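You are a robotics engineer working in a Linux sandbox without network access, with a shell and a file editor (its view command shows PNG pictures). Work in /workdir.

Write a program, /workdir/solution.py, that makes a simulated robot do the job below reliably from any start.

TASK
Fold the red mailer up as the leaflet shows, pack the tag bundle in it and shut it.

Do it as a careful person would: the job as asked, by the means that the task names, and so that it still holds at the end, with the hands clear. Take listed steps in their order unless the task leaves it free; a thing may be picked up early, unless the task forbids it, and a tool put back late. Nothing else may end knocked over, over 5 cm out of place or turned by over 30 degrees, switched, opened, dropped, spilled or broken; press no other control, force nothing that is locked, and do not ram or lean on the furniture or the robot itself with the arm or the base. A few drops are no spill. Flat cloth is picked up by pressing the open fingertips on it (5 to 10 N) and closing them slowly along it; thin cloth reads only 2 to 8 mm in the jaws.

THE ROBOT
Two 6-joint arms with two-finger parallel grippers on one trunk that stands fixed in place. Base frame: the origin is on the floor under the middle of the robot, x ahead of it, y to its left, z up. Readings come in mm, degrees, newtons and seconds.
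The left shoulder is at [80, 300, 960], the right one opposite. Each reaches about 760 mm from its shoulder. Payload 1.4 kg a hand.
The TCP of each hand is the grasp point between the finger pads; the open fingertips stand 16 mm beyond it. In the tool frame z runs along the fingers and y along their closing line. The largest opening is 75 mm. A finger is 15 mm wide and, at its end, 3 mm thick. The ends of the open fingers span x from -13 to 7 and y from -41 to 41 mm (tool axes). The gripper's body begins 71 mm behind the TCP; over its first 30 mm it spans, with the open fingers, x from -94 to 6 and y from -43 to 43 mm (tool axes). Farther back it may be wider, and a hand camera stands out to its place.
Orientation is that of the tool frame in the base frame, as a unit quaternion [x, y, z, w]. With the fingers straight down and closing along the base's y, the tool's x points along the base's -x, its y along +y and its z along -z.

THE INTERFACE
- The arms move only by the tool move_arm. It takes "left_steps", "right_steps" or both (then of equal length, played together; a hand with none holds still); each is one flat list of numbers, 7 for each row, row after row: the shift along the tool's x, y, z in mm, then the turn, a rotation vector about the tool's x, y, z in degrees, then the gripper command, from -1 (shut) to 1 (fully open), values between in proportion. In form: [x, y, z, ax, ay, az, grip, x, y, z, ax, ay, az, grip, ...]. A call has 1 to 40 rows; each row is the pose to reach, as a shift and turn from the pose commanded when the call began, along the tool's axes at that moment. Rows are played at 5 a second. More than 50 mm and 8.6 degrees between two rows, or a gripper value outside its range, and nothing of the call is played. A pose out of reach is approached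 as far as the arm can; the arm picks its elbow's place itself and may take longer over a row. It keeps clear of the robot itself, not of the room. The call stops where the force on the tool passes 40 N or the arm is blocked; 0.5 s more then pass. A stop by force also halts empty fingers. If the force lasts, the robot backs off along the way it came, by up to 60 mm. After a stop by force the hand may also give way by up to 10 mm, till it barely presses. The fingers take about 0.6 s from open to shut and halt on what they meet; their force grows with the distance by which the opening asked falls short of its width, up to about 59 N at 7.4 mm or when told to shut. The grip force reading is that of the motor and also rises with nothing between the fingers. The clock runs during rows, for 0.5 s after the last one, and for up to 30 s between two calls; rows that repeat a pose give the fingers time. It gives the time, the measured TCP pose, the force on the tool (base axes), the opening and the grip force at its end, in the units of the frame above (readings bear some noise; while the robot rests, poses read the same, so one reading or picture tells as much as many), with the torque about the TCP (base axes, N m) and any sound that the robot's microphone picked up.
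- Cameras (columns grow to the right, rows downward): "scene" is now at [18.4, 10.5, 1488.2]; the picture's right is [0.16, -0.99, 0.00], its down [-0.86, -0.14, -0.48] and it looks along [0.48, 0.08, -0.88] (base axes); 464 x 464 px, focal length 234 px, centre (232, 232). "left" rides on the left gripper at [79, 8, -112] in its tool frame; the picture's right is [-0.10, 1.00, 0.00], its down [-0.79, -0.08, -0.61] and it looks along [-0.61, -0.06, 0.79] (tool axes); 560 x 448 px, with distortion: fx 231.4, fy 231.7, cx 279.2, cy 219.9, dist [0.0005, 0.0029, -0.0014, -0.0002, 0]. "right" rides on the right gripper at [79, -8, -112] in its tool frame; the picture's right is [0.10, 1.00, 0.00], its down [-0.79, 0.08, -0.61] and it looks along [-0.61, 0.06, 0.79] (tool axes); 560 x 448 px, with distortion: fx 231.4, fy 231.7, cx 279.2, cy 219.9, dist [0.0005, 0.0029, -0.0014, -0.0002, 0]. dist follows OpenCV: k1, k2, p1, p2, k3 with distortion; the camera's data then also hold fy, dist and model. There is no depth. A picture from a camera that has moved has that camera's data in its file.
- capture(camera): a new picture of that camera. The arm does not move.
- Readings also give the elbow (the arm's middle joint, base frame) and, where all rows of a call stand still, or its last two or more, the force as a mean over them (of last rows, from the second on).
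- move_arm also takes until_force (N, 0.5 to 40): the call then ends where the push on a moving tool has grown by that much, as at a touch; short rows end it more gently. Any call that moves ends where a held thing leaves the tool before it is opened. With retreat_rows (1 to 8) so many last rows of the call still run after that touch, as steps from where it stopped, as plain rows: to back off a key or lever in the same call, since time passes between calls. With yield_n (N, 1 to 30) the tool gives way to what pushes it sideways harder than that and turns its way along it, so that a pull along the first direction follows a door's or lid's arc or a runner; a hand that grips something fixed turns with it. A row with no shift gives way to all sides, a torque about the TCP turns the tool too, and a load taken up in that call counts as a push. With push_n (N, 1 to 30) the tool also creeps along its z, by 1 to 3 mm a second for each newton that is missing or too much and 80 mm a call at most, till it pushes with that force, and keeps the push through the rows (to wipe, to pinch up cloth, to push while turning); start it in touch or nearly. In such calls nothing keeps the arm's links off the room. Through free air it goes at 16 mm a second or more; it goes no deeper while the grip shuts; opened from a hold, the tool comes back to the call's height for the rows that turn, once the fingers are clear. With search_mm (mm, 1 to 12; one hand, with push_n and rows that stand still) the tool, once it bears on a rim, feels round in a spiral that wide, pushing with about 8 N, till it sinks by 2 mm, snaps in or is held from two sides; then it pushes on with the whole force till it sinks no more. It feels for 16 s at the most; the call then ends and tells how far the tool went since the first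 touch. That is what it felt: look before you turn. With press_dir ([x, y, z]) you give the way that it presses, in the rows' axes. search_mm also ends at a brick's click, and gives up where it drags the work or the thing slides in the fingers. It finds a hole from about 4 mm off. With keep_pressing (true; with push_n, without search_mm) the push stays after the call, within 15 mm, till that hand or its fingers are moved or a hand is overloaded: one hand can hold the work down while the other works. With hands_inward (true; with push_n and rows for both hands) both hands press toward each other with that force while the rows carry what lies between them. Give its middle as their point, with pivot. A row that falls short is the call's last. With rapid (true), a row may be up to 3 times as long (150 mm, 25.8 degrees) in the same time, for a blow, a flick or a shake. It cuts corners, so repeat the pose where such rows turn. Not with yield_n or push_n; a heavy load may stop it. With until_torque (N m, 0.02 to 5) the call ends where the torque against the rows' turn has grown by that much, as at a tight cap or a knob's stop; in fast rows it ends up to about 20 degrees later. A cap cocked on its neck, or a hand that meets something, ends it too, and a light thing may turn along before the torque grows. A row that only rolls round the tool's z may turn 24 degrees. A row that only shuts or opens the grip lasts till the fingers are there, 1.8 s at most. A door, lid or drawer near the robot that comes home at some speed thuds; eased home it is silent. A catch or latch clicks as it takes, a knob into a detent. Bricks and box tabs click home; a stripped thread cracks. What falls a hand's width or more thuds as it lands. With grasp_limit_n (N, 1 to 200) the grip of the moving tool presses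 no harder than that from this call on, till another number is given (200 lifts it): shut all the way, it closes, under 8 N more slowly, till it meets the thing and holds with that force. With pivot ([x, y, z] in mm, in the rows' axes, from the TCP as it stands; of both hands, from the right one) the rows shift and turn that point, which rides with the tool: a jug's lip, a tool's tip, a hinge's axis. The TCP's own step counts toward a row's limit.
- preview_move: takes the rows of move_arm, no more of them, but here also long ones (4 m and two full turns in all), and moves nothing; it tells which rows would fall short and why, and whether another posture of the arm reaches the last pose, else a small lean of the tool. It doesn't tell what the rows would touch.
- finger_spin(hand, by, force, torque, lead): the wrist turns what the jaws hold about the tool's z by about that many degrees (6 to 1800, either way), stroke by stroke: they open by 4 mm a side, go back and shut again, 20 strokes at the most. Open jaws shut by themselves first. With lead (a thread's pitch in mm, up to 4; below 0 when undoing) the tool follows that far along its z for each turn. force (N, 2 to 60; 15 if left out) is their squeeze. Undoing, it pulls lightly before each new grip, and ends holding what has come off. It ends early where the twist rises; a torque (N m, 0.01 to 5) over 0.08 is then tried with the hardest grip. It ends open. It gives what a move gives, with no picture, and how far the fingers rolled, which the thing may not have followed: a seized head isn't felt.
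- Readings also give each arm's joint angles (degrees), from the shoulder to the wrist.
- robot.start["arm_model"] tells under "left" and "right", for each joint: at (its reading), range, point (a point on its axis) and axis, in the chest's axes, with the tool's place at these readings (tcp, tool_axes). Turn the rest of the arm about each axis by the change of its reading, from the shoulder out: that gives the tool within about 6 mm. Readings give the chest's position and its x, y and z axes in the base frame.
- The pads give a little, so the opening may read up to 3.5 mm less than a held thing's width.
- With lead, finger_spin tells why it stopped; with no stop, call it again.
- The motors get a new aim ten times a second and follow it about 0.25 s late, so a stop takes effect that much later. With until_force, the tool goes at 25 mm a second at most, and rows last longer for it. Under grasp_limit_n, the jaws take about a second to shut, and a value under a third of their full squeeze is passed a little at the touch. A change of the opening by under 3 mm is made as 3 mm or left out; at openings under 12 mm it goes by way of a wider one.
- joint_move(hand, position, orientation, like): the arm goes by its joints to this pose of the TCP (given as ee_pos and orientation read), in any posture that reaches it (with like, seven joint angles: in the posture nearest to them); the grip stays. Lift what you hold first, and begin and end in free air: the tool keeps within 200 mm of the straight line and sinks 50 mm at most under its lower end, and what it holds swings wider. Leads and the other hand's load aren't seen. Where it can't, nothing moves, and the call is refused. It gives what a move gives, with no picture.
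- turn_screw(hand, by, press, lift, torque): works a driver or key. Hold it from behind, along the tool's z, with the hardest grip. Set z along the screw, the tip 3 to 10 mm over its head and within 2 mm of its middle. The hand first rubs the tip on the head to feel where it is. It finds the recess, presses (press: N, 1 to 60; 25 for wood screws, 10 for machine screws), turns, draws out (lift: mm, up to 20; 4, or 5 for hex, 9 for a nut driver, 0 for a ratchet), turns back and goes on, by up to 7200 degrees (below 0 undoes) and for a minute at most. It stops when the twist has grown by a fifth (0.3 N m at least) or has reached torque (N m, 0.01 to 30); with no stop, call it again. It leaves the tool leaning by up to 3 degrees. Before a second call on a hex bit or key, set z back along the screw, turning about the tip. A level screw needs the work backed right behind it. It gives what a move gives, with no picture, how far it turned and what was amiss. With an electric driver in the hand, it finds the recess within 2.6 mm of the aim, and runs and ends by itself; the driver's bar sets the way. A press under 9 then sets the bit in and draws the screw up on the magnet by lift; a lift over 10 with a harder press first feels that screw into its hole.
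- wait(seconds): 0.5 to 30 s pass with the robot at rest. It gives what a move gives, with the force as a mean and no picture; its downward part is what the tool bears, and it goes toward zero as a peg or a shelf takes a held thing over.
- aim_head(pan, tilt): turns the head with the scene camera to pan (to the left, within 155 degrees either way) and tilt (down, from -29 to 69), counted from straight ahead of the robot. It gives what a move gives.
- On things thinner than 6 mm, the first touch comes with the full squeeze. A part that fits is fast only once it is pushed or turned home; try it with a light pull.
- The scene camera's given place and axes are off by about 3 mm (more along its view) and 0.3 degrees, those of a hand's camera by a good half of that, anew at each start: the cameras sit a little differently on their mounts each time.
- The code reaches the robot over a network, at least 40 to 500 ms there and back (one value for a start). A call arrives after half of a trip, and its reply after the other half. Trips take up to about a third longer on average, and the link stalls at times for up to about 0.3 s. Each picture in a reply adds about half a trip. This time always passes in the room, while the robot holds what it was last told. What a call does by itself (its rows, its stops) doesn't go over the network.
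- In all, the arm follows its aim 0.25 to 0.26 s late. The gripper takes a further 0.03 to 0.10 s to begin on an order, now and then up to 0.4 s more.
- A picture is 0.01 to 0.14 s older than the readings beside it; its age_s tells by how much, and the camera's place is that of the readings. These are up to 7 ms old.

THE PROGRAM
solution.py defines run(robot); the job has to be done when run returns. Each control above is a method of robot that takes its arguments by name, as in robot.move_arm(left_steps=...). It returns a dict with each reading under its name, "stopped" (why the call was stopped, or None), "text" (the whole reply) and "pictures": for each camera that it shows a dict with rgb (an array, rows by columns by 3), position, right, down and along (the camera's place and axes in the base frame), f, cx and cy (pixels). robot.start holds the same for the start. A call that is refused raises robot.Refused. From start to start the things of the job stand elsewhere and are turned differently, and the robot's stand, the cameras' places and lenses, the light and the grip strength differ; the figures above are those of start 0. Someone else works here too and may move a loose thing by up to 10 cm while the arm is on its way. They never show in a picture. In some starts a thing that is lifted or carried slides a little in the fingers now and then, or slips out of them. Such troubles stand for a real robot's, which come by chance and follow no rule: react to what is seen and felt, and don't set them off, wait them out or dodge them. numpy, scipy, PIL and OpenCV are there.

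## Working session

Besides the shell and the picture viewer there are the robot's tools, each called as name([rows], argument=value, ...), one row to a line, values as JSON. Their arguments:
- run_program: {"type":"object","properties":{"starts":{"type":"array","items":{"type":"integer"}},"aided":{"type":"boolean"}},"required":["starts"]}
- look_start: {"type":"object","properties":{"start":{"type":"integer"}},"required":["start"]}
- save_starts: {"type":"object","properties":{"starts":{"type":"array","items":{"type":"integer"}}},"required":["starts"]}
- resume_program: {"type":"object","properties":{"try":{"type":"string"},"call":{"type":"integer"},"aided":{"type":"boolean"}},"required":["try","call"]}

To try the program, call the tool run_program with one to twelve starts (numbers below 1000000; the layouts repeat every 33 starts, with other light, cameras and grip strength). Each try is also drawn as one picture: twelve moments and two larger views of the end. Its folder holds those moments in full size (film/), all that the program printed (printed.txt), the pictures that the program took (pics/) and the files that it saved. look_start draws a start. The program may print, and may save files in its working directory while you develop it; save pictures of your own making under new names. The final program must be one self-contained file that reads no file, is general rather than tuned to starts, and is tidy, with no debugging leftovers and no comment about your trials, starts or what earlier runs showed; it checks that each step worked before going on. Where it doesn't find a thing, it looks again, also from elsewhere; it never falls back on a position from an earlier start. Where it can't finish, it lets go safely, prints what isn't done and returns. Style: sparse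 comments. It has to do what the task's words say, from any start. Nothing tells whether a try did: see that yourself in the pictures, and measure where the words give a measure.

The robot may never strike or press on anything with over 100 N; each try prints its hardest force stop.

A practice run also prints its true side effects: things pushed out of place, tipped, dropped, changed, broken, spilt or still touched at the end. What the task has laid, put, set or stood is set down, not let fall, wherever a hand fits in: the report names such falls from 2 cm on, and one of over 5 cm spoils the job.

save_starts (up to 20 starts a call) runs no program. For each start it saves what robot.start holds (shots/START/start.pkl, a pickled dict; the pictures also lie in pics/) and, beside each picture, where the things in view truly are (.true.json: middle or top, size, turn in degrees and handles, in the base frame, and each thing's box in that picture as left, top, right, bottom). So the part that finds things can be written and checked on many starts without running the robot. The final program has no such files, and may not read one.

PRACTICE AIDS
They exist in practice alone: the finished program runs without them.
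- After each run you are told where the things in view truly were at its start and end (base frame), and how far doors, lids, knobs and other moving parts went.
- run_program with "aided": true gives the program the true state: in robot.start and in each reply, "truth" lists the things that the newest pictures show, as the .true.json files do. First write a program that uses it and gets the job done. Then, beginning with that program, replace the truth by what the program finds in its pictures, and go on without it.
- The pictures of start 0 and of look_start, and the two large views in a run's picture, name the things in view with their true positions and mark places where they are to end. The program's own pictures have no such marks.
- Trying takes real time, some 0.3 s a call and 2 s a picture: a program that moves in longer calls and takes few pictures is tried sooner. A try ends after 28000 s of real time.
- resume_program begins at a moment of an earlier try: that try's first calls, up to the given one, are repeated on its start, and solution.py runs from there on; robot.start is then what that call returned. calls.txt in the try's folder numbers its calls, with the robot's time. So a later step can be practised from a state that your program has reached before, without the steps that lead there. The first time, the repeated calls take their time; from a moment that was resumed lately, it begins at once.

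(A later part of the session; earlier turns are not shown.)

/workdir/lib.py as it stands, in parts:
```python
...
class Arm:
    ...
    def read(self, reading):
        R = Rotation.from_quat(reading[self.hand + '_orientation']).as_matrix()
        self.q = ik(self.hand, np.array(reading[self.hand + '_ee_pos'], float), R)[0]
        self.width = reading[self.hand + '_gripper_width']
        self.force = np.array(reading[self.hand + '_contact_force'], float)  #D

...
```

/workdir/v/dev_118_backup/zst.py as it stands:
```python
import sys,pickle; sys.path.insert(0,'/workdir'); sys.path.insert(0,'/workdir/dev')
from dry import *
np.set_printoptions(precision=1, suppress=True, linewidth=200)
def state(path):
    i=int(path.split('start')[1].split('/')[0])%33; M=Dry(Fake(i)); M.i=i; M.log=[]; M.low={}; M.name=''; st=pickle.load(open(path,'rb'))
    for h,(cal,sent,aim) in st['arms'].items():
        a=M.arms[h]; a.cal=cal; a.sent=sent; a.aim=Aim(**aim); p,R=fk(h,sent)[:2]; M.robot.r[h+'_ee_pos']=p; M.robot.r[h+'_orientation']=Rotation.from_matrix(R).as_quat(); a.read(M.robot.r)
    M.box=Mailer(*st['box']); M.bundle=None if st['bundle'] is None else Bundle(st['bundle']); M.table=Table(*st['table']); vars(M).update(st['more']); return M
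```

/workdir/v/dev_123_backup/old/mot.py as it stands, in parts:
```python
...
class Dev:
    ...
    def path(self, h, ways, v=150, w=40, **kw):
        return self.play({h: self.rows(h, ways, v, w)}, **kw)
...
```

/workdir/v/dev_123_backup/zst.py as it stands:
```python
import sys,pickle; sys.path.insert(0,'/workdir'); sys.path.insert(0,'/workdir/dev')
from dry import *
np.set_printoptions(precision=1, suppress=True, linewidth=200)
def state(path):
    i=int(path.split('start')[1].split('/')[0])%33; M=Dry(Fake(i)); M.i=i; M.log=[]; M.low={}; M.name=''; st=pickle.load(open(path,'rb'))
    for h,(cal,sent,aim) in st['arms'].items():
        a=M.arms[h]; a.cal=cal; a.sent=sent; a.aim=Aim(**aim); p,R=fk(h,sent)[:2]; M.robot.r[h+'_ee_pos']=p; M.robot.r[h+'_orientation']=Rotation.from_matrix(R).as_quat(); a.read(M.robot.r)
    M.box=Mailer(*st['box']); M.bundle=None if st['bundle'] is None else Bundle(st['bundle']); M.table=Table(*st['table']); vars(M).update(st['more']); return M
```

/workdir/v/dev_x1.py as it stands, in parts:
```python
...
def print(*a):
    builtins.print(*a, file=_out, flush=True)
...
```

```bash
cd /workdir && cat dev/g_eyes.py dev/b_model.py; cat dev/x1.py dev/x10.py mk.sh; cat dev/zpk.py
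```

```text
# ---------------------------------------------------------------- looking

HEAD_AIMS = (10, 60), (-15, 55), (30, 50)
FLAT = doubts()


def camera_pose(hand, cal, mount):
    q, offset, axes = mount
    p, R = true_pose(hand, cal, q)
    return p + R @ (offset + cal[11:14]), R @ spin(cal[14:17]) @ axes


def apart(a, b):
    """How far a thing has moved between two places, its turn counted too."""
    return np.linalg.norm(a.place[:2] - b.place[:2]) + 1.5 * abs(wrap(a.place[2] - b.place[2]))


class Eyes(Hands):
    def __init__(self, robot):
        super().__init__(robot)
        self.scene_error = np.zeros(6)
        self.loose = set()  # the creases that may have moved
        self.sights = []  # for each place of the flat blank: that place and the cameras' poses as it showed them

    def look(self, camera):
        reply = self.robot.capture(camera=camera)
        self.heard += reply['text']
        view = View(reply['pictures'][camera])
        view.camera = camera
        if camera in HANDS:
            arm = self.arms[camera]
            p, R = fk(camera, arm.q)[:2]
            view.mount = arm.bent(), R.T @ (view.position - p), R.T @ view.axes
            view.position, view.axes = camera_pose(camera, arm.cal, view.mount)
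            view.doubt = np.multiply(view.doubt, 1 + np.linalg.norm(arm.aim.push) / 3)
        else:
            view.mount = view.position, view.axes
            view = view.nudged(self.scene_error)
        for hand, arm in self.arms.items():
            links, own = arm_pieces(hand, arm.q, arm.actual())
            # the last piece of a hand is the bracket that its own camera looks out of
            view.hidden |= cv2.dilate(view.paint(own[:-1] if hand == camera else links + own), np.ones((5, 5), np.uint8))
        return view

    def see(self, *guesses, place=(8, 8, 5)):
        """Looks where the mailer stands and how it is folded, starting from each guess at its creases."""
        views = [self.look(camera) for camera in ('scene', *HANDS) if camera == 'scene' or not self.parked(camera)]
        doubt = doubts(place, self.loose)
        fit = max((Fit(views, self.box.but(guess), doubt) for guess in guesses or [{}]), key=Fit.merit)
        if fit.share < 0.55:
            found = search_mailer(views[0], fit.mailer, self.table.leaflet[0])
            fit = max([fit] + [Fit(views, self.box.but(guess).at_place(found.place), doubt) for guess in guesses or [{}]], key=Fit.merit)
        self.saw(views, guesses, doubt, fit)  #D
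        if fit.share < 0.3 or fit.matched < 25:
            raise Trouble("the mailer doesn't show as expected")
        self.box = fit.guess.but({name: fit.mailer.angles[name] for name in self.loose}).at_place(fit.mailer.place)
        self.override()  #D
        return self.box

    def confirm(self, *guesses):
        planned = self.box
        if apart(self.see(*guesses), planned) > 14:
            raise Trouble('the mailer has been moved')
        return self.box

    def find_bundle(self):
        """Finds the bundle from the head, turning it and clearing the view where need be."""
        for attempt in range(3):
            bundle = search_bundle(self.look('scene'))
            if bundle is None and attempt:
                bundle = self.scan_for_bundle()
            if bundle is not None:
                self.bundle = bundle
                return bundle
            self.park('right', *['left'] * attempt)
        raise Trouble("the tag bundle doesn't show")

    def scan_for_bundle(self):
        for y in (-150, -50, -250):
            try:
                self.travel('right', Aim((380, y, TABLE + 200), frame(pointing(10, 25), (1, 0, 0)) @ spin([0, 0, 180]), OPEN))
            except Trouble:
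                continue
            bundle = search_bundle(self.look('right'))
            if bundle is not None:
                return bundle

    def survey(self):
        """Finds the flat blank, the table and the bundle."""
        self.play({hand: self.swing(hand, arm.aim_at(PARK, SHUT)) for hand, arm in self.arms.items()})
        for pan, tilt in HEAD_AIMS:
            self.take(self.robot.aim_head(pan=pan, tilt=tilt), {})
            view = self.look('scene')
            fit = Fit([view], search_mailer(view, Mailer((450, 100, 0))), FLAT)
            if fit.share > 0.6 and fit.matched > 100:
                return self.take_stock(view, fit.mailer)
        raise Trouble("the mailer doesn't show")

    def take_stock(self, view, blank):
        self.box, self.bundle = Mailer(blank.place), search_bundle(view)
        if self.bundle is not None:
            view.hidden |= cv2.dilate(view.paint([self.bundle.points()]), np.ones((5, 5), np.uint8))
        self.table = search_table(view, blank.at(0, 45))
        self.stocked(view)  #D

    def viewpoints(self, hand, count, seen):
        """Poses, as unlike each other as can be, from which a hand's camera has the blank in view."""
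        arm, things, options = self.arms[hand], self.things(), []
        toward = unit((shoulder(hand) - self.box.origin) * (1, 1, 0))
        out = np.degrees(np.arctan2(-toward[1], -toward[0]))
        far = np.linalg.norm((shoulder(hand) - self.box.origin)[:2])
        target = self.box.at(0, 30) + toward * np.clip(far - 520, 0, 160)
        for tilt, azimuth in [(5, 0)] + [(tilt, azimuth) for tilt in (25, 45) for azimuth in (0, -45, 45, -90, 90)]:
            for roll in range(-100, 101, 25):
                R = frame(pointing(out + azimuth, tilt), -pointing(out, 90)) @ spin([0, 0, roll])
                gaze = R @ unit((-0.4, 0, 0.9))
                aim = Aim(target + gaze * min(190 / gaze[2], -190) - R @ vec(79, 0, -128), R)
                aim = aim.shifted(UP * max(TABLE + 65 - aim.p[2], 0))
                q, margin = arm.joints(aim)
                if margin > 10 and gaze[2] < -0.6 and self.room(hand, [aim], card=things, floor=20) > 10 and self.gaps[4:].min() > 25:
                    options.append((q, aim))
        picked = []
        while len(picked) < min(count, len(options)):
            known = seen + [q for q, _ in picked] or [vec(0, 45, 100, 30, 90, 100)]
            picked.append(max(options, key=lambda o: min(np.linalg.norm((o[0] - q) * (2, 1, 1, 1, 1, 0.6)) for q in known)))
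        return [aim for _, aim in sorted(picked, key=lambda o: o[0][5])]

    def sight(self, view):
        """The camera's pose as the flat blank shows it, with the weight of that, or None."""
        view.doubt = 25, 5
        fit = Fit([view], self.box, FLAT / 1000, (40, 40, 30, 24, 16, 16, 10, 6, 4, 3, 2))
        self.sighted(view, fit)  #D
        if fit.share > 0.7 and fit.matched > 60:
            spread = fit.spread[-7:-1, -7:-1] + np.diag(np.repeat((0.4, 0.08), 3) ** 2)
            return view.camera, view.mount, fit.views[0].position, fit.views[0].axes, np.linalg.inv(np.linalg.cholesky(spread))

    def calibrate(self, count):
        """Learns the errors of both arms and all cameras from views of the flat blank."""
        for _ in range(3):
            self.park()
            blank = self.see()
            earlier, sights = copy.copy(self.sights), []
            self.sights.append((blank, sights))
            for hand in HANDS:
                seen = [s[1][0] for _, group in earlier for s in group if s[0] == hand]
                for aim in self.viewpoints(hand, count, seen):
                    self.travel(hand, aim)
                    sights += filter(None, [self.sight(self.look(hand))])
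                self.park(hand)
            view = self.look('scene')
            if apart(Fit([view], blank, FLAT).mailer, blank) < 2.5:
                sights += filter(None, [self.sight(view)])
                return self.adjust()
            self.sights = earlier
        raise Trouble("the mailer doesn't lie still")

    def adjust(self):
        size = len(CAL_MEAN)

        def parts(x):
            return dict(zip(HANDS, (x[:size], x[size:2 * size]))), x[2 * size:2 * size + 6], x[2 * size + 6:].reshape(-1, 3)

        def misfit(x):
            cal, scene, shifts = parts(x)
            rows = [(cal[hand] - CAL_MEAN) / CAL_SD for hand in HANDS] + [scene / np.repeat((3, 0.35), 3)]
            for (blank, sights), shift in zip(self.sights, shifts):
                turn = spin([0, 0, shift[2]])
                for camera, mount, position, axes, weight in sights:
                    if camera in HANDS:
                        p, R = camera_pose(camera, cal[camera], mount)
                    else:
                        p, R = mount[0] + scene[:3], spin(scene[3:]) @ mount[1]
                    p, R = blank.origin + turn.T @ (p - blank.origin - vec(*shift[:2], 0)), turn.T @ R
                    rows.append(weight @ np.r_[p - position, rotvec(R @ axes.T)])
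            return np.concatenate(rows)
        first = np.r_[self.arms['left'].cal, self.arms['right'].cal, self.scene_error, np.zeros(3 * len(self.sights))]
        solved = least_squares(misfit, first, loss='soft_l1', f_scale=3, max_nfev=30)
        self.adjusted(solved)  #D
        cal, self.scene_error, shifts = parts(solved.x)
        for hand, arm in self.arms.items():
            arm.cal = cal[hand]
            arm.aim = arm.aim_at(arm.sent, arm.aim.width)
        self.take_stock(self.look('scene'), Mailer(self.box.place + shifts[-1]))


# ---------------------------------------------------------------- the mailer
# Its frame: origin on the table under the middle of the bottom, u along the box, v toward the lid, z up.

CARD = 1.6
SIDE, TOP, INNER, END = 80.8, 127.8, 132.55, 178.0
WALL, RIM, LID, TUCK, TIP = 46.0, 92.7, 93.1, 182.7, 223.9
EAR, WING = 78.4, 72.4


def both_sides(half):
    return half + [(-u, v) for u, v in half[::-1] if u]


def build_panels():
    """name: (parent, point on the crease, its direction, outline when flat)."""
    notch = [(0, -82), (5.5, -83.4), (9.3, -87), (10.8, -RIM)]
    ear = [(EAR, 47.8), (116, 47.8), (120.1, 52), (120.1, 75.3), (95.2, 90.2), (EAR, 91.2)]
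    wing = [(WING, 95), (81.4, 96.7), (92.4, 104.8), (102.8, 118.1), (111.2, 132.9), (111.2, 164.2), (WING, 177.8)]
    tuck = [(68.3, TUCK), (68.3, 203.4), (66, 213), (57.6, 221.2), (48.5, TIP)]
    panels = {
        'bottom': (None, None, None, both_sides([(SIDE, -WALL), (SIDE, WALL)])),
        'front': ('bottom', (0, -WALL), (-1, 0), both_sides(notch + [(EAR, -RIM), (EAR, -WALL)])),
        'back': ('bottom', (0, WALL), (1, 0), both_sides([(EAR, WALL), (EAR, LID)])),
        'lid': ('back', (0, LID), (1, 0), both_sides([(WING, LID), (WING, TUCK)])),
        'tuck': ('lid', (0, TUCK), (1, 0), both_sides(tuck)),
    }
    for s in (-1, 1):
        for name, parent, u, outline in (
                ('outer', 'bottom', SIDE, [(SIDE, -46.4), (TOP, -46.4), (TOP, 46.4), (SIDE, 46.4)]),
                ('top', ('outer', s), TOP, [(TOP, -43.8), (INNER, -43.5), (INNER, 43.5), (TOP, 43.8)]),
                ('inner', ('top', s), INNER, [(INNER, -43.5), (END, -40.7), (END, 40.7), (INNER, 43.5)]),
                ('front ear', 'front', EAR, [(u, -v) for u, v in ear[::-1]]),
                ('back ear', 'back', EAR, ear),
                ('wing', 'lid', WING, wing)):
            panels[name, s] = (parent, (s * u, 0), (0, -s), [(s * u, v) for u, v in outline[::s]])
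    return panels


PANELS = build_panels()
CREASES = [name for name in PANELS if name != 'bottom']


class Mailer:
    """Where the mailer stands and how far each crease is folded."""

    def __init__(self, place, angles=None):
        self.place = np.array(place, float)  # x, y, turn of u
        self.angles = {**dict.fromkeys(CREASES, 0.0), **(angles or {})}
        self.R = spin([0, 0, self.place[2]])
        self.origin = vec(self.place[0], self.place[1], TABLE)
        self.poses = {'bottom': (self.R, self.origin)}

    def but(self, angles):
        return Mailer(self.place, {**self.angles, **angles})

    def at_place(self, place):
        return Mailer(place, self.angles)

    def pose(self, name):
        if name not in self.poses:
            parent, at, axis, _ = PANELS[name]
            R, t = self.pose(parent)
            Q, at = spin(vec(*axis, 0) * self.angles[name]), vec(*at, CARD / 2)
            self.poses[name] = R @ Q, t + R @ (at - Q @ at)
        return self.poses[name]

    def at(self, u, v, z=0.0, on='bottom'):
        R, t = self.pose(on)
        return t + R @ vec(u, v, z)

    def way(self, u, v, z=0.0, on='bottom'):
        return self.pose(on)[0] @ vec(u, v, z)

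    def local(self, p, on='bottom'):
        R, t = self.pose(on)
        return (p - t) @ R

    def corners(self, name):
        R, t = self.pose(name)
        return OUTLINES[name] @ R.T + t


OUTLINES = {name: np.array([(u, v, CARD / 2) for u, v in panel[3]]) for name, panel in PANELS.items()}


def panel_grid(outline, step=11):
    low, high = outline.min(0), outline.max(0)
    inner = [(u, v, CARD / 2) for u in np.arange(low[0] + 2, high[0], step) for v in np.arange(low[1] + 2, high[1], step)
             if cv2.pointPolygonTest(outline[:, :2].astype(np.float32), (u, v), False) > 0]
    rim = [a + (b - a) * t for a, b in zip(outline, np.roll(outline, -1, axis=0))
           for t in np.linspace(0, 1, int(np.linalg.norm(b - a) / step) + 1, endpoint=False)]
    return np.array(inner + rim)


GRIDS = {name: panel_grid(outline) for name, outline in OUTLINES.items()}


def card_points(box, skip=(), only=PANELS):
    return np.vstack([GRIDS[name] @ box.pose(name)[0].T + box.pose(name)[1] for name in only if name not in skip])


def raised_points(box):
    points = card_points(box, ['bottom'])
    return points[points[:, 2] > TABLE + 4]


class Bundle:
    SIZE = vec(105, 55, 22)

    def __init__(self, place):
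        self.place = np.array(place, float)  # x, y, turn of its long side
        self.R, self.origin = spin([0, 0, self.place[2]]), vec(*self.place[:2], TABLE)

    def like(self, other):
        """The same, with its turn counted so that it is nearest to another's."""
        return Bundle((*self.place[:2], other.place[2] + (self.place[2] - other.place[2] + 90) % 180 - 90))

    def points(self):
        grid = np.mgrid[-0.5:0.5:9j, -0.5:0.5:5j, 0:1:3j].reshape(3, -1).T
        return grid * self.SIZE @ self.R.T + self.origin

    def gap(self, points):
        """How far the nearest of some points is from it, seen from above."""
        u, v, _ = np.abs((points - self.origin) @ self.R).T
        u, v = u - self.SIZE[0] / 2, v - self.SIZE[1] / 2
        return (np.hypot(np.maximum(u, 0), np.maximum(v, 0)) + np.minimum(np.maximum(u, v), 0)).min(0)


class Table:
    def __init__(self, front, right, left, leaflet):
        self.front, self.right, self.left, self.leaflet = front, right, left, leaflet

    def margin(self, p):
        x, y, _ = p.T
        return np.min([x - self.front, y - self.right, self.left - y], axis=0)

    def leaflet_gap(self, points):
        x, y, height = (points - TABLE * UP).T
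        return np.max([self.leaflet[0] + 0.35 * height - x, self.leaflet[1] - y, height - 320], axis=0).min(0)
USE_TRUTH=False; ONCE=False; PEEK=False
USE_TRUTH=False; ONCE=False; PEEK=False; STOP=7
def peek(self,*a):
    if self.step==2:
        self.robot.capture(camera='scene'); self.robot.capture(camera='left'); show(self,'left','   peek'); print('       ',self.robot.place,fmt(self.robot.seen,self.loose))
Dev.peek=peek
#!/bin/bash
# mk.sh X.py [state.pk]
cd /workdir; cat dev/[a-m]_*.py > lib.py; cat lib.py dev/dbg.py > solution.py
if [ -n "$2" ]; then echo "STATE='$(base64 -w0 $2)'" >> solution.py; fi
cat "$1" >> solution.py; python3 -m py_compile solution.py
import sys; sys.path.insert(0,'/workdir/dev')
from zst import *
for path in sys.argv[1:]:
  M=state(path); b0=M.box; builtins.print(path,b0.place,'lid',b0.angles['lid'],'back',b0.angles['back'])
  for dx in (0,24):
    res=[]
    for lid in (-14,-10,-7,-4,0,5):
        M.box=b0.but({'lid':lid}).at_place(b0.place+(dx,0,0))
        inside, beside = (Bundle((*M.box.at(u, v)[:2], M.box.place[2])) for u, v in ((0, 2), (172, -15)))
        M.bundle=beside; p=M.carry_plan(inside); res.append(f'{lid}:{p and p[0]}')
    builtins.print('  dx',dx,*res,flush=True)
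```

```bash
cd /workdir && cat dev/zside.py | head -30; python3 dev/zside.py 2>/dev/null | awk '{print substr($0,1,170)}' | tail -32; cat dev/zre.py dev/zst.py; python3 - <<'E'
import glob,pickle,sys
sys.path.insert(0,'/workdir/dev')
E
cat dev/dbg.py | head -120
```

```text
import glob,re,numpy as np
for f in sorted(glob.glob('runs/*/out.txt')):
    run=int(f.split('/')[1].split('_')[0])
    if run<106: continue
    t=open(f).read(); m=re.search(r'== 5 .*?(?=== 6|== end)',t,re.S)
    if not m: continue
    t5=m.group(0); c=re.search(r'call (\d+)',t5).group(1)
    tries=len(re.findall(r'raise_walls sl',t5)); al=re.findall(r'alongs \[([^\]]*)\] \[([^\]]*)\] (\S+)',t5)
    ls=re.findall(r'(\d+) lift_side .*?front=(\S+) back=(\S+)',t5); sd=re.findall(r'\d+ side .*?front=(\S+) back=(\S+)',t5)
    clicks=re.findall(r'! (\d+) .*click',t5)
    print(f.split('/')[1],re.findall(r'table (\d+)',t)[-1:], 'looks',tries,al and (al[-1][0],al[-1][1].split()[1]),'lift',ls and ls[-1][1:],'click after',ls and clicks and int(clicks[0])-int(ls[-1][0]),'refail',sd,'TROUBLE' if 'Trouble' in t5 else '')
106_start32 ['266'] looks 7 ('26.7 28.3', '-0.5') lift ('92', '89') click after 7 refail [] 
106_start5 ['370'] looks 7 ('23.5 30.1', '-1.') lift ('92', '87') click after 7 refail [] 
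115_start10 ['318'] looks 7 ('32.8 25. ', '2.5') lift ('87', '90') click after 8 refail [] 
115_start12 ['266'] looks 12 ('24.7 30. ', '-1.3') lift ('92', '87') click after 7 refail [] 
115_start13 ['314'] looks 12 ('25.3 29.2', '-2.1') lift ('90', '90') click after 9 refail [] 
115_start18 ['368'] looks 7 ('24.1 29. ', '0.2') lift ('94', '87') click after 7 refail [] 
115_start2 ['320'] looks 16 ('30.2 24.5', '1.9') lift ('89', '90') click after 7 refail [] 
115_start21 ['318'] looks 7 ('27.2 26.1', '0.6') lift ('90', '90') click after 7 refail [] 
115_start28 ['318'] looks 7 ('30.7 25.8', '0.9') lift ('87', '91') click after 8 refail [] 
115_start3 ['264'] looks 13 ('26.1 30.2', '-0.9') lift ('92', '88') click after 8 refail [] 
115_start30 ['412'] looks 11 ('26.  26.8', '-0.1') lift ('91', '90') click after 9 refail [] 
115_start6 ['268'] looks 12 ('25. 29.', '0.7') lift ('94', '87') click after 8 refail [] 
115_start7 ['318'] looks 12 ('28.2 26.8', '0.3') lift ('88', '88') click after 7 refail [] 
115_start9 ['272'] looks 12 ('24.2 28. ', '-1.4') lift ('91', '90') click after 7 refail [] 
119_start951 ['218'] looks 38 ('30.  26.6', '1.2') lift ('92', '89') click after [] refail [('87', '77'), ('86', '71'), ('93', '88/58')] TROUBLE
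122_start23 ['370'] looks 11 ('27.  27.7', '0.8') lift ('91', '89') click after 7 refail [] 
122_start26 ['316'] looks 22 ('25.8 30. ', '-2.3') lift ('90', '89') click after 8 refail [] 
122_start28 ['320'] looks 7 ('28.4 26.1', '0.7') lift ('89', '90') click after 7 refail [] 
122_start30 ['416'] looks 12 ('24.4 28.7', '0.3') lift ('92', '88') click after 8 refail [] 
122_start7 ['318'] looks 11 ('24.1 29.4', '-2.1') lift ('92', '89') click after 8 refail [] 
122_start951 ['220'] looks 7 ('28.7 25.8', '0.1') lift ('88', '91') click after 11 refail [] 
126_start2532 ['226'] looks 12 ('27.5 27.4', '-0.5') lift ('88', '89') click after 8 refail [] 
126_start2566 ['266'] looks 7 ('31.5 26.2', '1.9') lift ('85', '89') click after 8 refail [] 
128_start2532 [] looks 8 ('31.8 26.4', '1.') lift ('87', '92') click after 7 refail [] 
129_start2566 [] looks 12 ('27.3 27.2', '0.5') lift ('92', '89') click after [] refail [] TROUBLE
130_start2566 [] looks 3 ('23.4 29. ', '-1.8') lift [] click after [] refail [] 
138_start2730 ['220'] looks 27 ('28.3 26.9', '-0.5') lift ('87', '90') click after 12 refail [] TROUBLE
138_start2733 ['218'] looks 12 ('27.3 28.1', '-0.8') lift ('87', '89') click after 8 refail [] 
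138_start2743 ['216'] looks 12 ('26.3 28.8', '-0.4') lift ('92', '90') click after 7 refail [] 
138_start2763 ['220'] looks 12 ('26.6 28.1', '-0.5') lift ('89', '87') click after 8 refail [] 
138_start2785 ['320'] looks 7 ('26.5 27.3', '-0.4') lift ('90', '89') click after 8 refail [] 
138_start2792 ['420'] looks 14 ('26.4 30.6', '-1.1') lift ('84', '91') click after [] refail [('80', '81'), ('94', '63')] TROUBLE
"""dry run of the back wall's redo from places round the edge place"""
import sys; sys.path.insert(0,'/workdir/dev')
from zst import *
CALS=pickle.load(open('/workdir/dev/cals.pk','rb'))
for i in map(int,sys.argv[2:]):
  for d in eval(sys.argv[1]):
    M=Dry(Fake(i)); M.i=i; M.log=[]; M.low={}; M.stop=99; M.name='redo'
    lib.search_bundle=lambda *a,**k:M.bundle; lib.print=lambda *a:None
    M.survey()
    for a,c in zip(M.arms.values(),CALS[i]): a.cal=np.array(c); a.aim=a.aim_at(a.sent,a.aim.width)
    M.clear_bundle(); M.bundle=Bundle((M.table.front+330,M.table.right+45,180)); M.low={}; M.log=[]
    M.box=Mailer(M.edge_place+d,{'back':61,'lid':-12}); M.loose={'back','lid','front'}
    try: M.bring_to_edge(); r="ok "+" ".join(M.log)
    except Exception as e: r=f'FAIL {e} '+'<'.join(f.name for f in traceback.extract_tb(e.__traceback__)[::-1][:4])+str(M.gaps)
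    builtins.print(i,f'xe={T[i][0]:.0f}',d,r,'; '.join(f'{" ".join(k[1:])} {v:.0f}' for k,v in M.low.items()),flush=True)
import sys,pickle; sys.path.insert(0,'/workdir'); sys.path.insert(0,'/workdir/dev')
from dry import *
lib.show=lambda *a,**k:None
np.set_printoptions(precision=1, suppress=True, linewidth=200)
def state(path):
    i=int(path.split('start')[1].split('/')[0])%33; M=Dry(Fake(i)); M.i=i; M.log=[]; M.low={}; M.name=''; st=pickle.load(open(path,'rb'))
    for h,(cal,sent,aim) in st['arms'].items():
        a=M.arms[h]; a.cal=cal; a.sent=sent; a.aim=Aim(**aim); p,R=fk(h,sent)[:2]; M.robot.r[h+'_ee_pos']=p; M.robot.r[h+'_orientation']=Rotation.from_matrix(R).as_quat(); a.read(M.robot.r)
    M.box=Mailer(*st['box']); M.bundle=None if st['bundle'] is None else Bundle(st['bundle']); M.table=Table(*st['table']); vars(M).update(st['more']); return M

import builtins, pickle, time, traceback, base64
np.set_printoptions(precision=1, suppress=True, linewidth=200)
_out = open('out.txt', 'w')
def print(*a):
    builtins.print(*a, file=_out, flush=True)
TN = {'front wall':'front','back wall':'back','lid':'lid','tuck flap':'tuck'}
for _s,_n in ((-1,'left'),(1,'right')):
    for _a,_b in (('outer wall','outer'),('wall top','top'),('inner wall','inner'),('front ear','front ear'),('back ear','back ear'),('lid wing','wing')): TN[f'{_n} {_a}']=(_b,_s)
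PIV={'front':(0,-46),'back':(0,46),'lid':(0,93.1),'tuck':(0,182.7)}
for _s in(-1,1): PIV.update({('outer',_s):(_s*80.8,0),('top',_s):(_s*127.8,0),('inner',_s):(_s*132.55,0),('front ear',_s):(_s*78.4,-70),('back ear',_s):(_s*78.4,70),('wing',_s):(_s*72.4,137.1)})
def short(n): return n if isinstance(n,str) else 'LR'[n[1]>0]+''.join(w[0] for w in n[0].split())
def fmt(ang,only=None): return ' '.join(f'{short(k)}={ang[k]:.0f}' for k in CREASES if k in ang and abs(ang[k])>0.9 and (only is None or k in only))
class Spy:
    def __init__(self, robot):
        self.robot=robot; self.start=robot.start; self.Refused=robot.Refused; self.n=0; self.ang={}; self.m=None; self.t=0; self.bundle=None; self.tilt=0; self.z=741; self.seen={}; self.piv={}; self.place=None; self.shots=0
        self.note(robot.start)
    def note(self,r):
        self.t=r.get('time',self.t); tr=r.get('truth') or []; self.truth=tr
        for t in tr:
            nm=t['name'].replace('red mailer ','')
            if nm in TN: self.seen[TN[nm]]=t['now']; self.piv[TN[nm]]=t['pivot']
            if nm=='tag bundle': self.bundle=t
            if t['name']=='red mailer': self.place=np.array([*t['centre'][:2],t['yaw']]); self.tilt=t['tilt']; self.z=t['centre'][2]
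        for t in tr:
            for sd,nm in ((-1,'left'),(1,'right')):
                if t['name']==f'red mailer {nm} inner wall' and ('top',sd) not in self.seen and abs(self.seen.get(('outer',sd),self.ang.get(('outer',sd),0)))<5:
                    self.seen['top',sd]=float(np.degrees(np.arcsin(np.clip((t['centre'][2]-741)/27.5,-1,1)))-t['now']*0.83)
        self.ang.update(self.seen); self.m=None
    def true(self,base=None):
        if self.place is None and not self.piv: return None
        ang={**(base.angles if base else self.ang),**self.seen}; x0=self.place if self.place is not None else base.place; w=1 if self.place is not None else 0.01
        def f(x):
            m=Mailer(x,ang); return np.concatenate([w*(x-x0)]+[(m.at(*PIV[k],0.8,on=k)-p)[:2] for k,p in self.piv.items() if PANELS[k][0]=='bottom' or PANELS[k][0] in self.piv])
        return Mailer(least_squares(f,x0,loss='soft_l1').x,ang)
    def __getattr__(self,name):
        def call(**kw):
            r=getattr(self.robot,name)(**kw); self.n+=1
            if name!='capture': self.seen={}; self.piv={}; self.place=None
            if name=='capture': self.note(r); self.last=r['pictures'][kw['camera']]
            else: self.t=r.get('time',self.t)
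            extra=[l for l in r['text'].split('\n') if not l.startswith(('left_','right_','time','chest','head','left joints','right joints','taken','every row','stops so far'))]
            if extra and name!='capture': print('   !',self.n,extra)
            if name=='capture' and 'heard' in r['text']: print('   ! capture',self.n,[l for l in extra if 'heard' in l]); self.M.heard+=r['text']
            return r
        return call
def pushing(self, tip=POINT):
    p, R, axes, points = fk(self.hand, self.q)
    weight = 1 / vec(1.3, 1.5, 1.5, 0.1, 0.1, 0.1)
    A = levers(axes, points, p + R @ tip) * weight[:, None]
    return np.linalg.lstsq(A, np.radians(self.sent - self.q) * STIFF * weight, rcond=None)[0]
Arm.pushing=pushing
def show(M,h,tag='',tip=None):
    arm=M.arms[h]; m=M.box; a=arm.actual(arm.aim.tip if tip is None else tip)
    print(f"{M.robot.n} {tag} {h[0]} at{m.local(a.p)} err{(a.p-arm.aim.p)@m.R} push{arm.pushing(a.tip)@m.R} F{-arm.force@m.R} w{arm.width}")
def packv(v):
    return dict(jpg=cv2.imencode('.png',v.rgb.astype(np.uint8))[1],hidden=np.packbits(v.hidden),position=v.position,axes=v.axes,focal=v.focal,centre=v.centre,dist=v.dist,camera=v.camera,mount=v.mount)
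def dplace(a,b): d=a-b; d[2]=wrap(d[2]); return d
USE_TRUTH=False; PEEK=True; SAVE=True; STOP=99; ONCE=False
class Dev(Job):
    first=0; step=0; offset=np.zeros(3)
    def who(self): return next(f.name for f in traceback.extract_stack()[::-1] if f.name not in('who','saw','see','confirm','peek','bundled','troubled'))
    def saw(self,views,guesses,doubt,fit):
        S=self.robot; t=S.true(fit.mailer); t=self.t=t and t.at_place(t.place+self.offset); m=fit.mailer
        if SAVE: pickle.dump(dict(views=[packv(v) for v in views],place=self.box.place,angles=self.box.angles,guesses=guesses,doubt=doubt,loose=set(self.loose),true=t and t.place,seen=dict(S.seen),fit=(m.place,m.angles),who=self.who(),step=self.step),open(f'see{S.n:03d}.pk','wb'))
        ang=' '.join(f"{short(k)}={m.angles[k]:.0f}"+(f"/{S.seen[k]:.0f}" if k in S.seen and abs(S.seen[k]-m.angles[k])>4 else '' if k in S.seen else '?') for k in CREASES if k in self.loose or (k in S.seen and abs(S.seen[k]-m.angles[k])>6))
        print(f" {S.n} {self.who()} {''.join(v.camera[0] for v in views)} {m.place.round()} e{dplace(m.place,t.place) if t else ''} {fit.share:.2f}/{fit.matched} {ang}"+(f' tilt{S.tilt}' if S.tilt>1 else ''))
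    def override(self):
        if USE_TRUTH and self.t and self.ready:
            if apart(self.t,self.box)>6: self.box=self.box.at_place(self.t.place); print('   PLACE FIXED')
            fix={k:a for k,a in self.robot.seen.items() if k in self.loose and abs(a-self.box.angles[k])>8}
            if fix: self.box=self.box.but(fix); print('   FIXED',fmt(fix))
    def peek(self,*a):
        if not PEEK: return
        S=self.robot; S.capture(camera='scene')
        for h in HANDS:
            if not self.parked(h) and np.linalg.norm(self.arms[h].aim.push)<15: S.capture(camera=h); show(self,h,'   '+self.who())
        print('       ',S.place,fmt(S.seen,self.loose))
    def stocked(self,view):
        S=self.robot; T=self.table; t=S.true(self.box)
        print(f' {S.n} stock',self.box.place,t and dplace(self.box.place,t.place),'table',T.front,T.right,T.left,T.leaflet)
        if t: self.offset=dplace(self.box.place,t.place)
        self.bundled()
    def bundled(self):
        b,t=self.bundle,self.robot.bundle
        print(f'   {self.robot.n} bundle',b and b.place,t and b and dplace(b.place,np.array([*t['centre'][:2],t['yaw']])+self.offset),t and (t['centre'],t['tilt']))
    def find_bundle(self):
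        b=super().find_bundle(); self.bundled(); return b
    def sighted(self,view,fit):
        self.marks=getattr(self,'marks','')+f' {view.camera[0]}{fit.share:.2f}/{fit.matched}/{np.linalg.norm(fit.views[0].position-view.position):.0f}'
    def adjusted(self,solved):
        print('   sights',self.marks,'cost',round(solved.cost,1),'n',len(solved.fun),'shift',solved.x[40:]); self.marks=''
    def troubled(self):
        print('   ',self.robot.n,' < '.join(f'{f.name}:{f.lineno}' for f in traceback.extract_tb(__import__('sys').exc_info()[2])[::-1]),getattr(self,'gaps',''))
        if ONCE: raise RuntimeError('stop')
    def crashed(self): raise
    def skipped(self,k,name):
        if k<self.first or k>STOP: return True
        self.step=k; print(f'== {k} {name} call {self.robot.n} t={self.robot.t:.0f} cpu={time.process_time():.0f}'); self.keep(k)
    def keep(self,k):
        T=self.table
        pickle.dump(dict(arms={h:(a.cal,a.sent,vars(a.aim)) for h,a in self.arms.items()},box=self.box and (self.box.place,self.box.angles),bundle=self.bundle and self.bundle.place,table=T and (T.front,T.right,T.left,T.leaflet),
            more=dict(first=k,offset=self.offset,loose=self.loose,scene_error=self.scene_error,ready=self.ready,packed=self.packed),n=self.robot.n),open(f'state{k}.pk','wb'))
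    def restore(self):
        st=pickle.loads(base64.b64decode(STATE))
        for h,(cal,sent,aim) in st['arms'].items():
            a=self.arms[h]; a.cal=cal; a.sent=sent; a.aim=Aim(**aim)
        self.box=Mailer(*st['box']); self.bundle=None if st['bundle'] is None else Bundle(st['bundle']); self.table=Table(*st['table']); vars(self).update(st['more']); self.robot.n=st['n']
def main(M,S): print('left:',M.work())
def run(robot):
    S=Spy(robot); M=S.M=Dev(S)
    try:
        if 'STATE' in globals(): M.restore()
        main(M,S)
    except Exception:
        print('' if ONCE and 'RuntimeError: stop' in traceback.format_exc() else traceback.format_exc()[-900:])
    print(f'== end call {S.n} t={S.t:.0f} cpu={time.process_time():.0f}')
```

```bash
cd /workdir && for r in 138_start2730 122_start26 115_start2 138_start2792; do echo "#### $r"; awk '/^== 5/{f=1} /^== 6/{f=0} f' runs/$r/out.txt | grep -E "alongs|raise_walls|Trouble|lift_side" | sed -E 's/ +/ /g; s/ (sl|slr|sr|s) \[[^]]*\] e\[[^]]*\]//; s/lid=[^ ]* //; s/ (Lfe|Lbe|Rfe|Rbe|Ro|Rt|Ri)=[^ ]*//g' | cut -c1-110 | head -48; done
```

```text
#### 138_start2730
 221 raise_walls 0.84/395 front=56 back=48
 225 raise_walls 0.87/370 front=72 back=70
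 alongs [32.3 33.8] [-77.1 -0. 46.5] 42.9
 228 raise_walls 0.86/391 front=90 back=87
 alongs [31.9 35.6] [-78.1 -1.1 37.4] 15.4
 231 raise_walls 0.88/492 front=68 back=66
 234 raise_walls 0.89/424 front=68 back=66
 238 raise_walls 0.87/365 front=74 back=69
 alongs [28.9 24.9] [-79.4 4.1 47. ] 55.0
 241 raise_walls 0.85/375 front=83 back=89
 alongs [33.7 25.5] [-78.2 2.1 41. ] 27.1
 244 raise_walls 0.87/390 front=86 back=92
 alongs [35.9 26.1] [-78.6 2.9 38.8] 19.8
 247 raise_walls 0.88/502 front=68 back=66
 250 raise_walls 0.90/429 front=68 back=67
 254 raise_walls 0.87/363 front=72 back=71
 alongs [29.3 23.8] [-79.4 3.4 47. ] 55.4
 257 raise_walls 0.86/369 front=84 back=90
 alongs [33.2 24.5] [-78.3 2.5 40.8] 27.5
 260 raise_walls 0.86/380 front=87 back=92
 alongs [34.6 25.7] [-78.2 2.5 38.9] 21.3
 263 raise_walls 0.88/491 front=68 back=66
 266 raise_walls 0.90/410 front=68 back=67
 270 raise_walls 0.88/354 front=74 back=72
 alongs [24.7 27.9] [-77.9 -0.9 47.6] 55.0
 273 raise_walls 0.82/343 front=92 back=83
 alongs [22.8 33.6] [-76.5 -2.5 41.4] 28.2
 276 raise_walls 0.85/367 front=91 back=88
 alongs [23.8 33.7] [-77.6 -4.1 39.9] 24.4
 279 raise_walls 0.88/491 front=68 back=67
 282 raise_walls 0.89/416 front=68 back=67
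 286 raise_walls 0.88/371 front=74 back=69
 alongs [30.4 23.6] [-79.1 5.2 47.7] 55.0
 289 raise_walls 0.86/373 front=81 back=87
 alongs [38.5 23.6] [-77.7 5.5 41.9] 27.3
 292 raise_walls 0.89/400 front=68 back=92
 alongs [48.3 25.1] [-77.4 5.4 38. ] 17.6
 295 raise_walls 0.88/506 front=68 back=66
Trouble: the front and back walls don't come upright
 295 raise_walls:1556 < side:1870 < attempt:2111 [ 26.1 618.8 417.8 488.4 188.2 196.1 49.3 25.6 147.1]
 301 raise_walls 0.90/437 front=68 back=67
 305 raise_walls 0.88/356 front=75 back=70
 alongs [26.3 26.3] [-78.7 1.9 47.2] 55.2
 308 raise_walls 0.85/370 front=87 back=90
 alongs [28.3 26.9] [-79.1 -0.5 40.5] 27.3
 315 lift_side 0.86/507 front=87 back=90
#### 122_start26
 212 raise_walls 0.94/423 front=57 back=48
 216 raise_walls 0.97/391 front=69 back=72
 alongs [34.5 33.1] [-71.4 -0.4 46.2] 42.6
 219 raise_walls 0.94/394 front=90 back=92
 alongs [33.2 34.1] [-72.2 -1.4 35.9] 13.0
 222 raise_walls 0.96/533 front=68 back=66
 225 raise_walls 0.98/440 front=68 back=67
 229 raise_walls 0.98/390 front=73 back=68
 alongs [30.3 26. ] [-72.9 3.8 47.5] 55.4
 232 raise_walls 0.96/400 front=82 back=93
 alongs [34.8 26.5] [-71.8 0.5 39.9] 23.8
 235 raise_walls 0.97/419 front=68 back=92
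 alongs [45.6 28.6] [-72.7 1.9 38.6] 17.7
 238 raise_walls 0.95/542 front=68 back=66
 241 raise_walls 0.98/454 front=68 back=67
 245 raise_walls 0.97/391 front=69 back=70
 alongs [32.3 24.3] [-75.3 3.9 47.2] 55.4
 248 raise_walls 0.96/399 front=81 back=92
 alongs [36.2 22.6] [-73.7 2.9 41.3] 27.0
 251 raise_walls 0.97/418 front=68 back=92
 alongs [45.5 25.6] [-73.5 3.2 39. ] 20.9
 254 raise_walls 0.93/555 front=68 back=66
 257 raise_walls 0.98/456 front=68 back=67
 261 raise_walls 0.99/393 front=70 back=71
 alongs [31.1 24.7] [-73.7 3. 47.3] 56.0
 264 raise_walls 0.96/386 front=84 back=93
 alongs [33.5 24.8] [-74. 1.5 39.6] 24.9
 267 raise_walls 0.96/395 front=83 back=93
 alongs [37.4 25.8] [-73.3 2.6 38.8] 20.9
 270 raise_walls 0.96/538 front=68 back=66
 273 raise_walls 0.98/441 front=68 back=67
 277 raise_walls 0.98/386 front=72 back=71
 alongs [26.7 27.5] [-75. -0.2 47.3] 55.7
 280 raise_walls 0.95/379 front=89 back=90
 alongs [25.8 30. ] [-74.9 -2.3 40.3] 26.4
 287 lift_side 0.94/478 front=91 back=89
 294 lift_side 0.95/453 front=90 back=89
#### 115_start2
 190 raise_walls 0.95/430 front=56 back=49
 194 raise_walls 0.98/390 front=71 back=71
 alongs [35.5 30.4] [-75.4 2.9 45.8] 42.6
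 197 raise_walls 0.95/362 front=91 back=92
 alongs [34.7 31.5] [-75.7 1.3 35.5] 13.5
 200 raise_walls 0.97/471 front=69 back=67
 203 raise_walls 0.98/433 front=68 back=67
 207 raise_walls 0.97/389 front=71 back=68
 alongs [33.8 23.2] [-76.5 7. 47.6] 55.5
 210 raise_walls 0.97/380 front=76 back=90
 alongs [44.2 22.9] [-73.4 6.5 40.1] 22.9
 213 raise_walls 0.95/553 front=69 back=67
 216 raise_walls 0.97/429 front=68 back=67
 220 raise_walls 0.98/387 front=70 back=71
 alongs [26.5 29.9] [-76.2 -2. 47.9] 55.0
 223 raise_walls 0.97/383 front=91 back=82
 alongs [23.3 35.6] [-74.3 -3.1 42.3] 27.1
 226 raise_walls 0.97/369 front=92 back=86
 alongs [25.7 37.6] [-74.1 -4.2 39.1] 19.3
 229 raise_walls 0.97/464 front=68 back=67
 232 raise_walls 0.97/431 front=69 back=67
 236 raise_walls 0.97/381 front=74 back=71
 alongs [27.5 24.9] [-77. 2.5 47.5] 55.5
 239 raise_walls 0.97/378 front=87 back=90
 alongs [30.2 24.5] [-75.7 1.9 41.1] 28.2
 246 lift_side 0.95/499 front=88 back=90
 253 lift_side 0.93/478 front=89 back=90
#### 138_start2792
 225 raise_walls 0.96/415 front=57 back=49
 229 raise_walls 0.95/387 front=73 back=70
 alongs [29.4 36. ] [-74. -2.3 47.7] 43.9
 232 raise_walls 0.93/404 front=95 back=86
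 alongs [26.2 39.9] [-73. -3.8 38. ] 14.6
 235 raise_walls 0.96/521 front=71 back=67
 238 raise_walls 0.97/456 front=70 back=68
 242 raise_walls 0.95/401 front=74 back=66
 alongs [33.4 24.4] [-74.7 7.5 48.2] 54.7
 245 raise_walls 0.94/408 front=80 back=91
 alongs [41.7 23.9] [-74. 5.3 41.9] 22.0
 248 raise_walls 0.96/522 front=70 back=67
 251 raise_walls 0.97/435 front=70 back=68
 255 raise_walls 0.95/394 front=77 back=68
 alongs [27.2 26.6] [-75.5 3.7 48.6] 55.1
 258 raise_walls 0.93/397 front=85 back=90
 alongs [32.5 25.9] [-74.7 1.8 41.7] 26.3
 265 lift_side 0.93/527 front=84 back=91
Trouble: the arm stopped: stopped in row 5 (left hand): the held thing left the tool; the commanded pose is no
 335 raise_walls 0.84/427 front=66 back=51
 339 raise_walls 0.83/359 front=78 back=70 tilt2
 alongs [27.5 31.3] [-75.8 0.8 48.2] 47.2
 342 raise_walls 0.77/367 front=93 back=90 tilt4
 alongs [26.4 30.6] [-74.3 -1.1 40.3] 21.6
```

```bash
cd /workdir && cat > dev/zdr.py <<'E'
import glob,re,numpy as np
rows=[]
for f in sorted(glob.glob('runs/*/out.txt')):
    run=int(f.split('/')[1].split('_')[0])
    if run<115: continue
    t=open(f).read(); m=re.search(r'== 5 .*?(?=== 6|== end)',t,re.S)
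    if not m: continue
    t5=m.group(0).split('lift_side')[0].split('Trouble')[0]
    ev=[]
    for l in t5.split('\n'):
        a=re.search(r'alongs \[([^\]]*)\] \[([^\]]*)\]',l); w=re.search(r'raise_walls .*front=(\d+)\S* back=(\d+)',l)
        if a: ev.append(('a',np.array(a.group(1).split(),float),float(a.group(2).split()[1])))
        elif w: ev.append(('w',float(w.group(1)),float(w.group(2))))
    tries=[]; 
    for i,e in enumerate(ev):
        if e[0]=='a':
            if i>=2 and ev[i-2][0]=='w': tries.append(dict(start=ev[i-2][1:],looks=[]))
            tries[-1]['looks'].append((ev[i-1][1:],e[1],e[2]))
    drift=0; s=''
    for k,T in enumerate(tries):
        aside=np.interp(min(T['start']),(50,66),(-0.5,1.5))-drift
        L=T['looks']; ok=min(L[-1][0])>85 and L[-1][1].max()<33
        rows.append((k,aside,L[0][1][0]-L[0][1][1],ok,L[-1][1].max(),L[-1][1][0]-L[-1][1][1],run))
        s+=f' | {aside:.1f}>{L[0][1][0]-L[0][1][1]:.0f},{L[-1][1][0]-L[-1][1][1]:.0f}{"+" if ok else ""}'
        drift+=np.clip((L[-1][2]-0.8)/2,-2,2)
    print(f.split('/')[1],s)
R=np.array(rows,float); R2=R[R[:,0]>0]
print(np.polyfit(R2[:,1],R2[:,2],1),np.std(R2[:,2]),len(R2))
for lo,hi in ((-9,-4),(-4,-2),(-2,0),(0,2),(2,4),(4,6),(6,20)):
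    m=(R2[:,2]>=lo)&(R2[:,2]<hi); print(lo,hi,m.sum(),R2[m,3].sum())
for lo,hi in ((-9,0),(0,0.7),(0.7,1.3),(1.3,1.9),(1.9,2.6),(2.6,9)):
    m=(R2[:,1]>=lo)&(R2[:,1]<hi); print('aside',lo,hi,m.sum(),R2[m,3].sum(),R2[m,2].mean().round(1) if m.any() else '')
E
python3 dev/zdr.py
```

```text
115_start10  | -0.5>7,9 | 0.5>4,8+
115_start12  | -0.5>3,2 | 1.3>6,12 | -0.4>-2,-5+
115_start13  | -0.5>2,1 | 2.0>4,21 | 0.3>-1,-4+
115_start18  | -0.5>6,12 | -0.5>-2,-5+
115_start2  | -0.5>5,3 | 1.2>11,21 | -0.8>-3,-12 | 1.2>3,6+
115_start21  | -0.5>1,1 | 1.6>1,1+
115_start28  | -0.5>5,3 | 1.1>1,5+
115_start3  | -0.5>0,-0 | 1.5>6,10 | -0.1>-1,-4+
115_start30  | -0.5>0,-5 | 2.6>7,10 | 1.6>0,-1+
115_start6  | -0.5>2,-0 | 1.8>7,14 | -0.2>1,-4+
115_start7  | -0.5>2,-2 | 1.9>5,10 | 0.6>1,1+
115_start9  | -0.5>4,4 | 1.3>5,13 | -0.7>-3,-4+
119_start951  | -0.5>-4,-7 | 3.1>2,9 | 2.2>1,-1+
122_start23  | -0.5>3,2 | 1.1>4,7 | 0.1>0,-1+
122_start26  | -0.5>1,-1 | 2.6>4,17 | 2.1>8,20 | 0.8>6,12 | -0.1>-1,-4+
122_start28  | -0.5>7,6 | 0.8>2,2+
122_start30  | -0.5>-4,-11 | 3.2>8,18 | 1.2>0,-4+
122_start7  | -0.5>-1,-5 | 2.9>8,15 | 0.9>-3,-5+
122_start951  | -0.5>-0,-4 | 2.8>3,3+
126_start2532  | -0.5>3,4 | 1.5>6,15 | -0.5>0,0+
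126_start2566  | -0.5>1,-1 | 2.0>2,5+
128_start2532  | -0.5>6,7 | 0.7>3,5+
129_start2566  | -0.5>1,0 | 1.9>7,13 | -0.0>1,0+
130_start2566  | 1.5>-3,-6+
138_start2730  | -0.5>-2,-4 | 2.5>4,10 | 1.4>6,9 | 0.6>-3,-10 | 2.6>7,23
138_start2733  | -0.5>0,-2 | 2.4>4,12 | 0.9>-0,-1+
138_start2743  | -0.5>2,-0 | 1.8>4,10 | 0.3>-0,-2+
138_start2763  | -0.5>1,-1 | 2.0>6,11 | 0.5>1,-2+
138_start2785  | -0.5>4,4 | 1.2>-0,-1+
138_start2792  | -0.5>-7,-14 | 3.5>9,18 | 1.5>1,7
[ 2.23658525 -0.04826092] 3.4272690060026183 54
-9 -4 0 0.0
-4 -2 6 4.0
-2 0 6 6.0
0 2 13 12.0
2 4 5 4.0
4 6 13 1.0
6 20 11 0.0
aside -9 0 9 8.0 -1.1
aside 0 0.7 7 6.0 0.3
aside 0.7 1.3 11 8.0 2.5
aside 1.3 1.9 10 2.0 4.2
aside 1.9 2.6 10 2.0 4.8
aside 2.6 9 7 1.0 5.9
```

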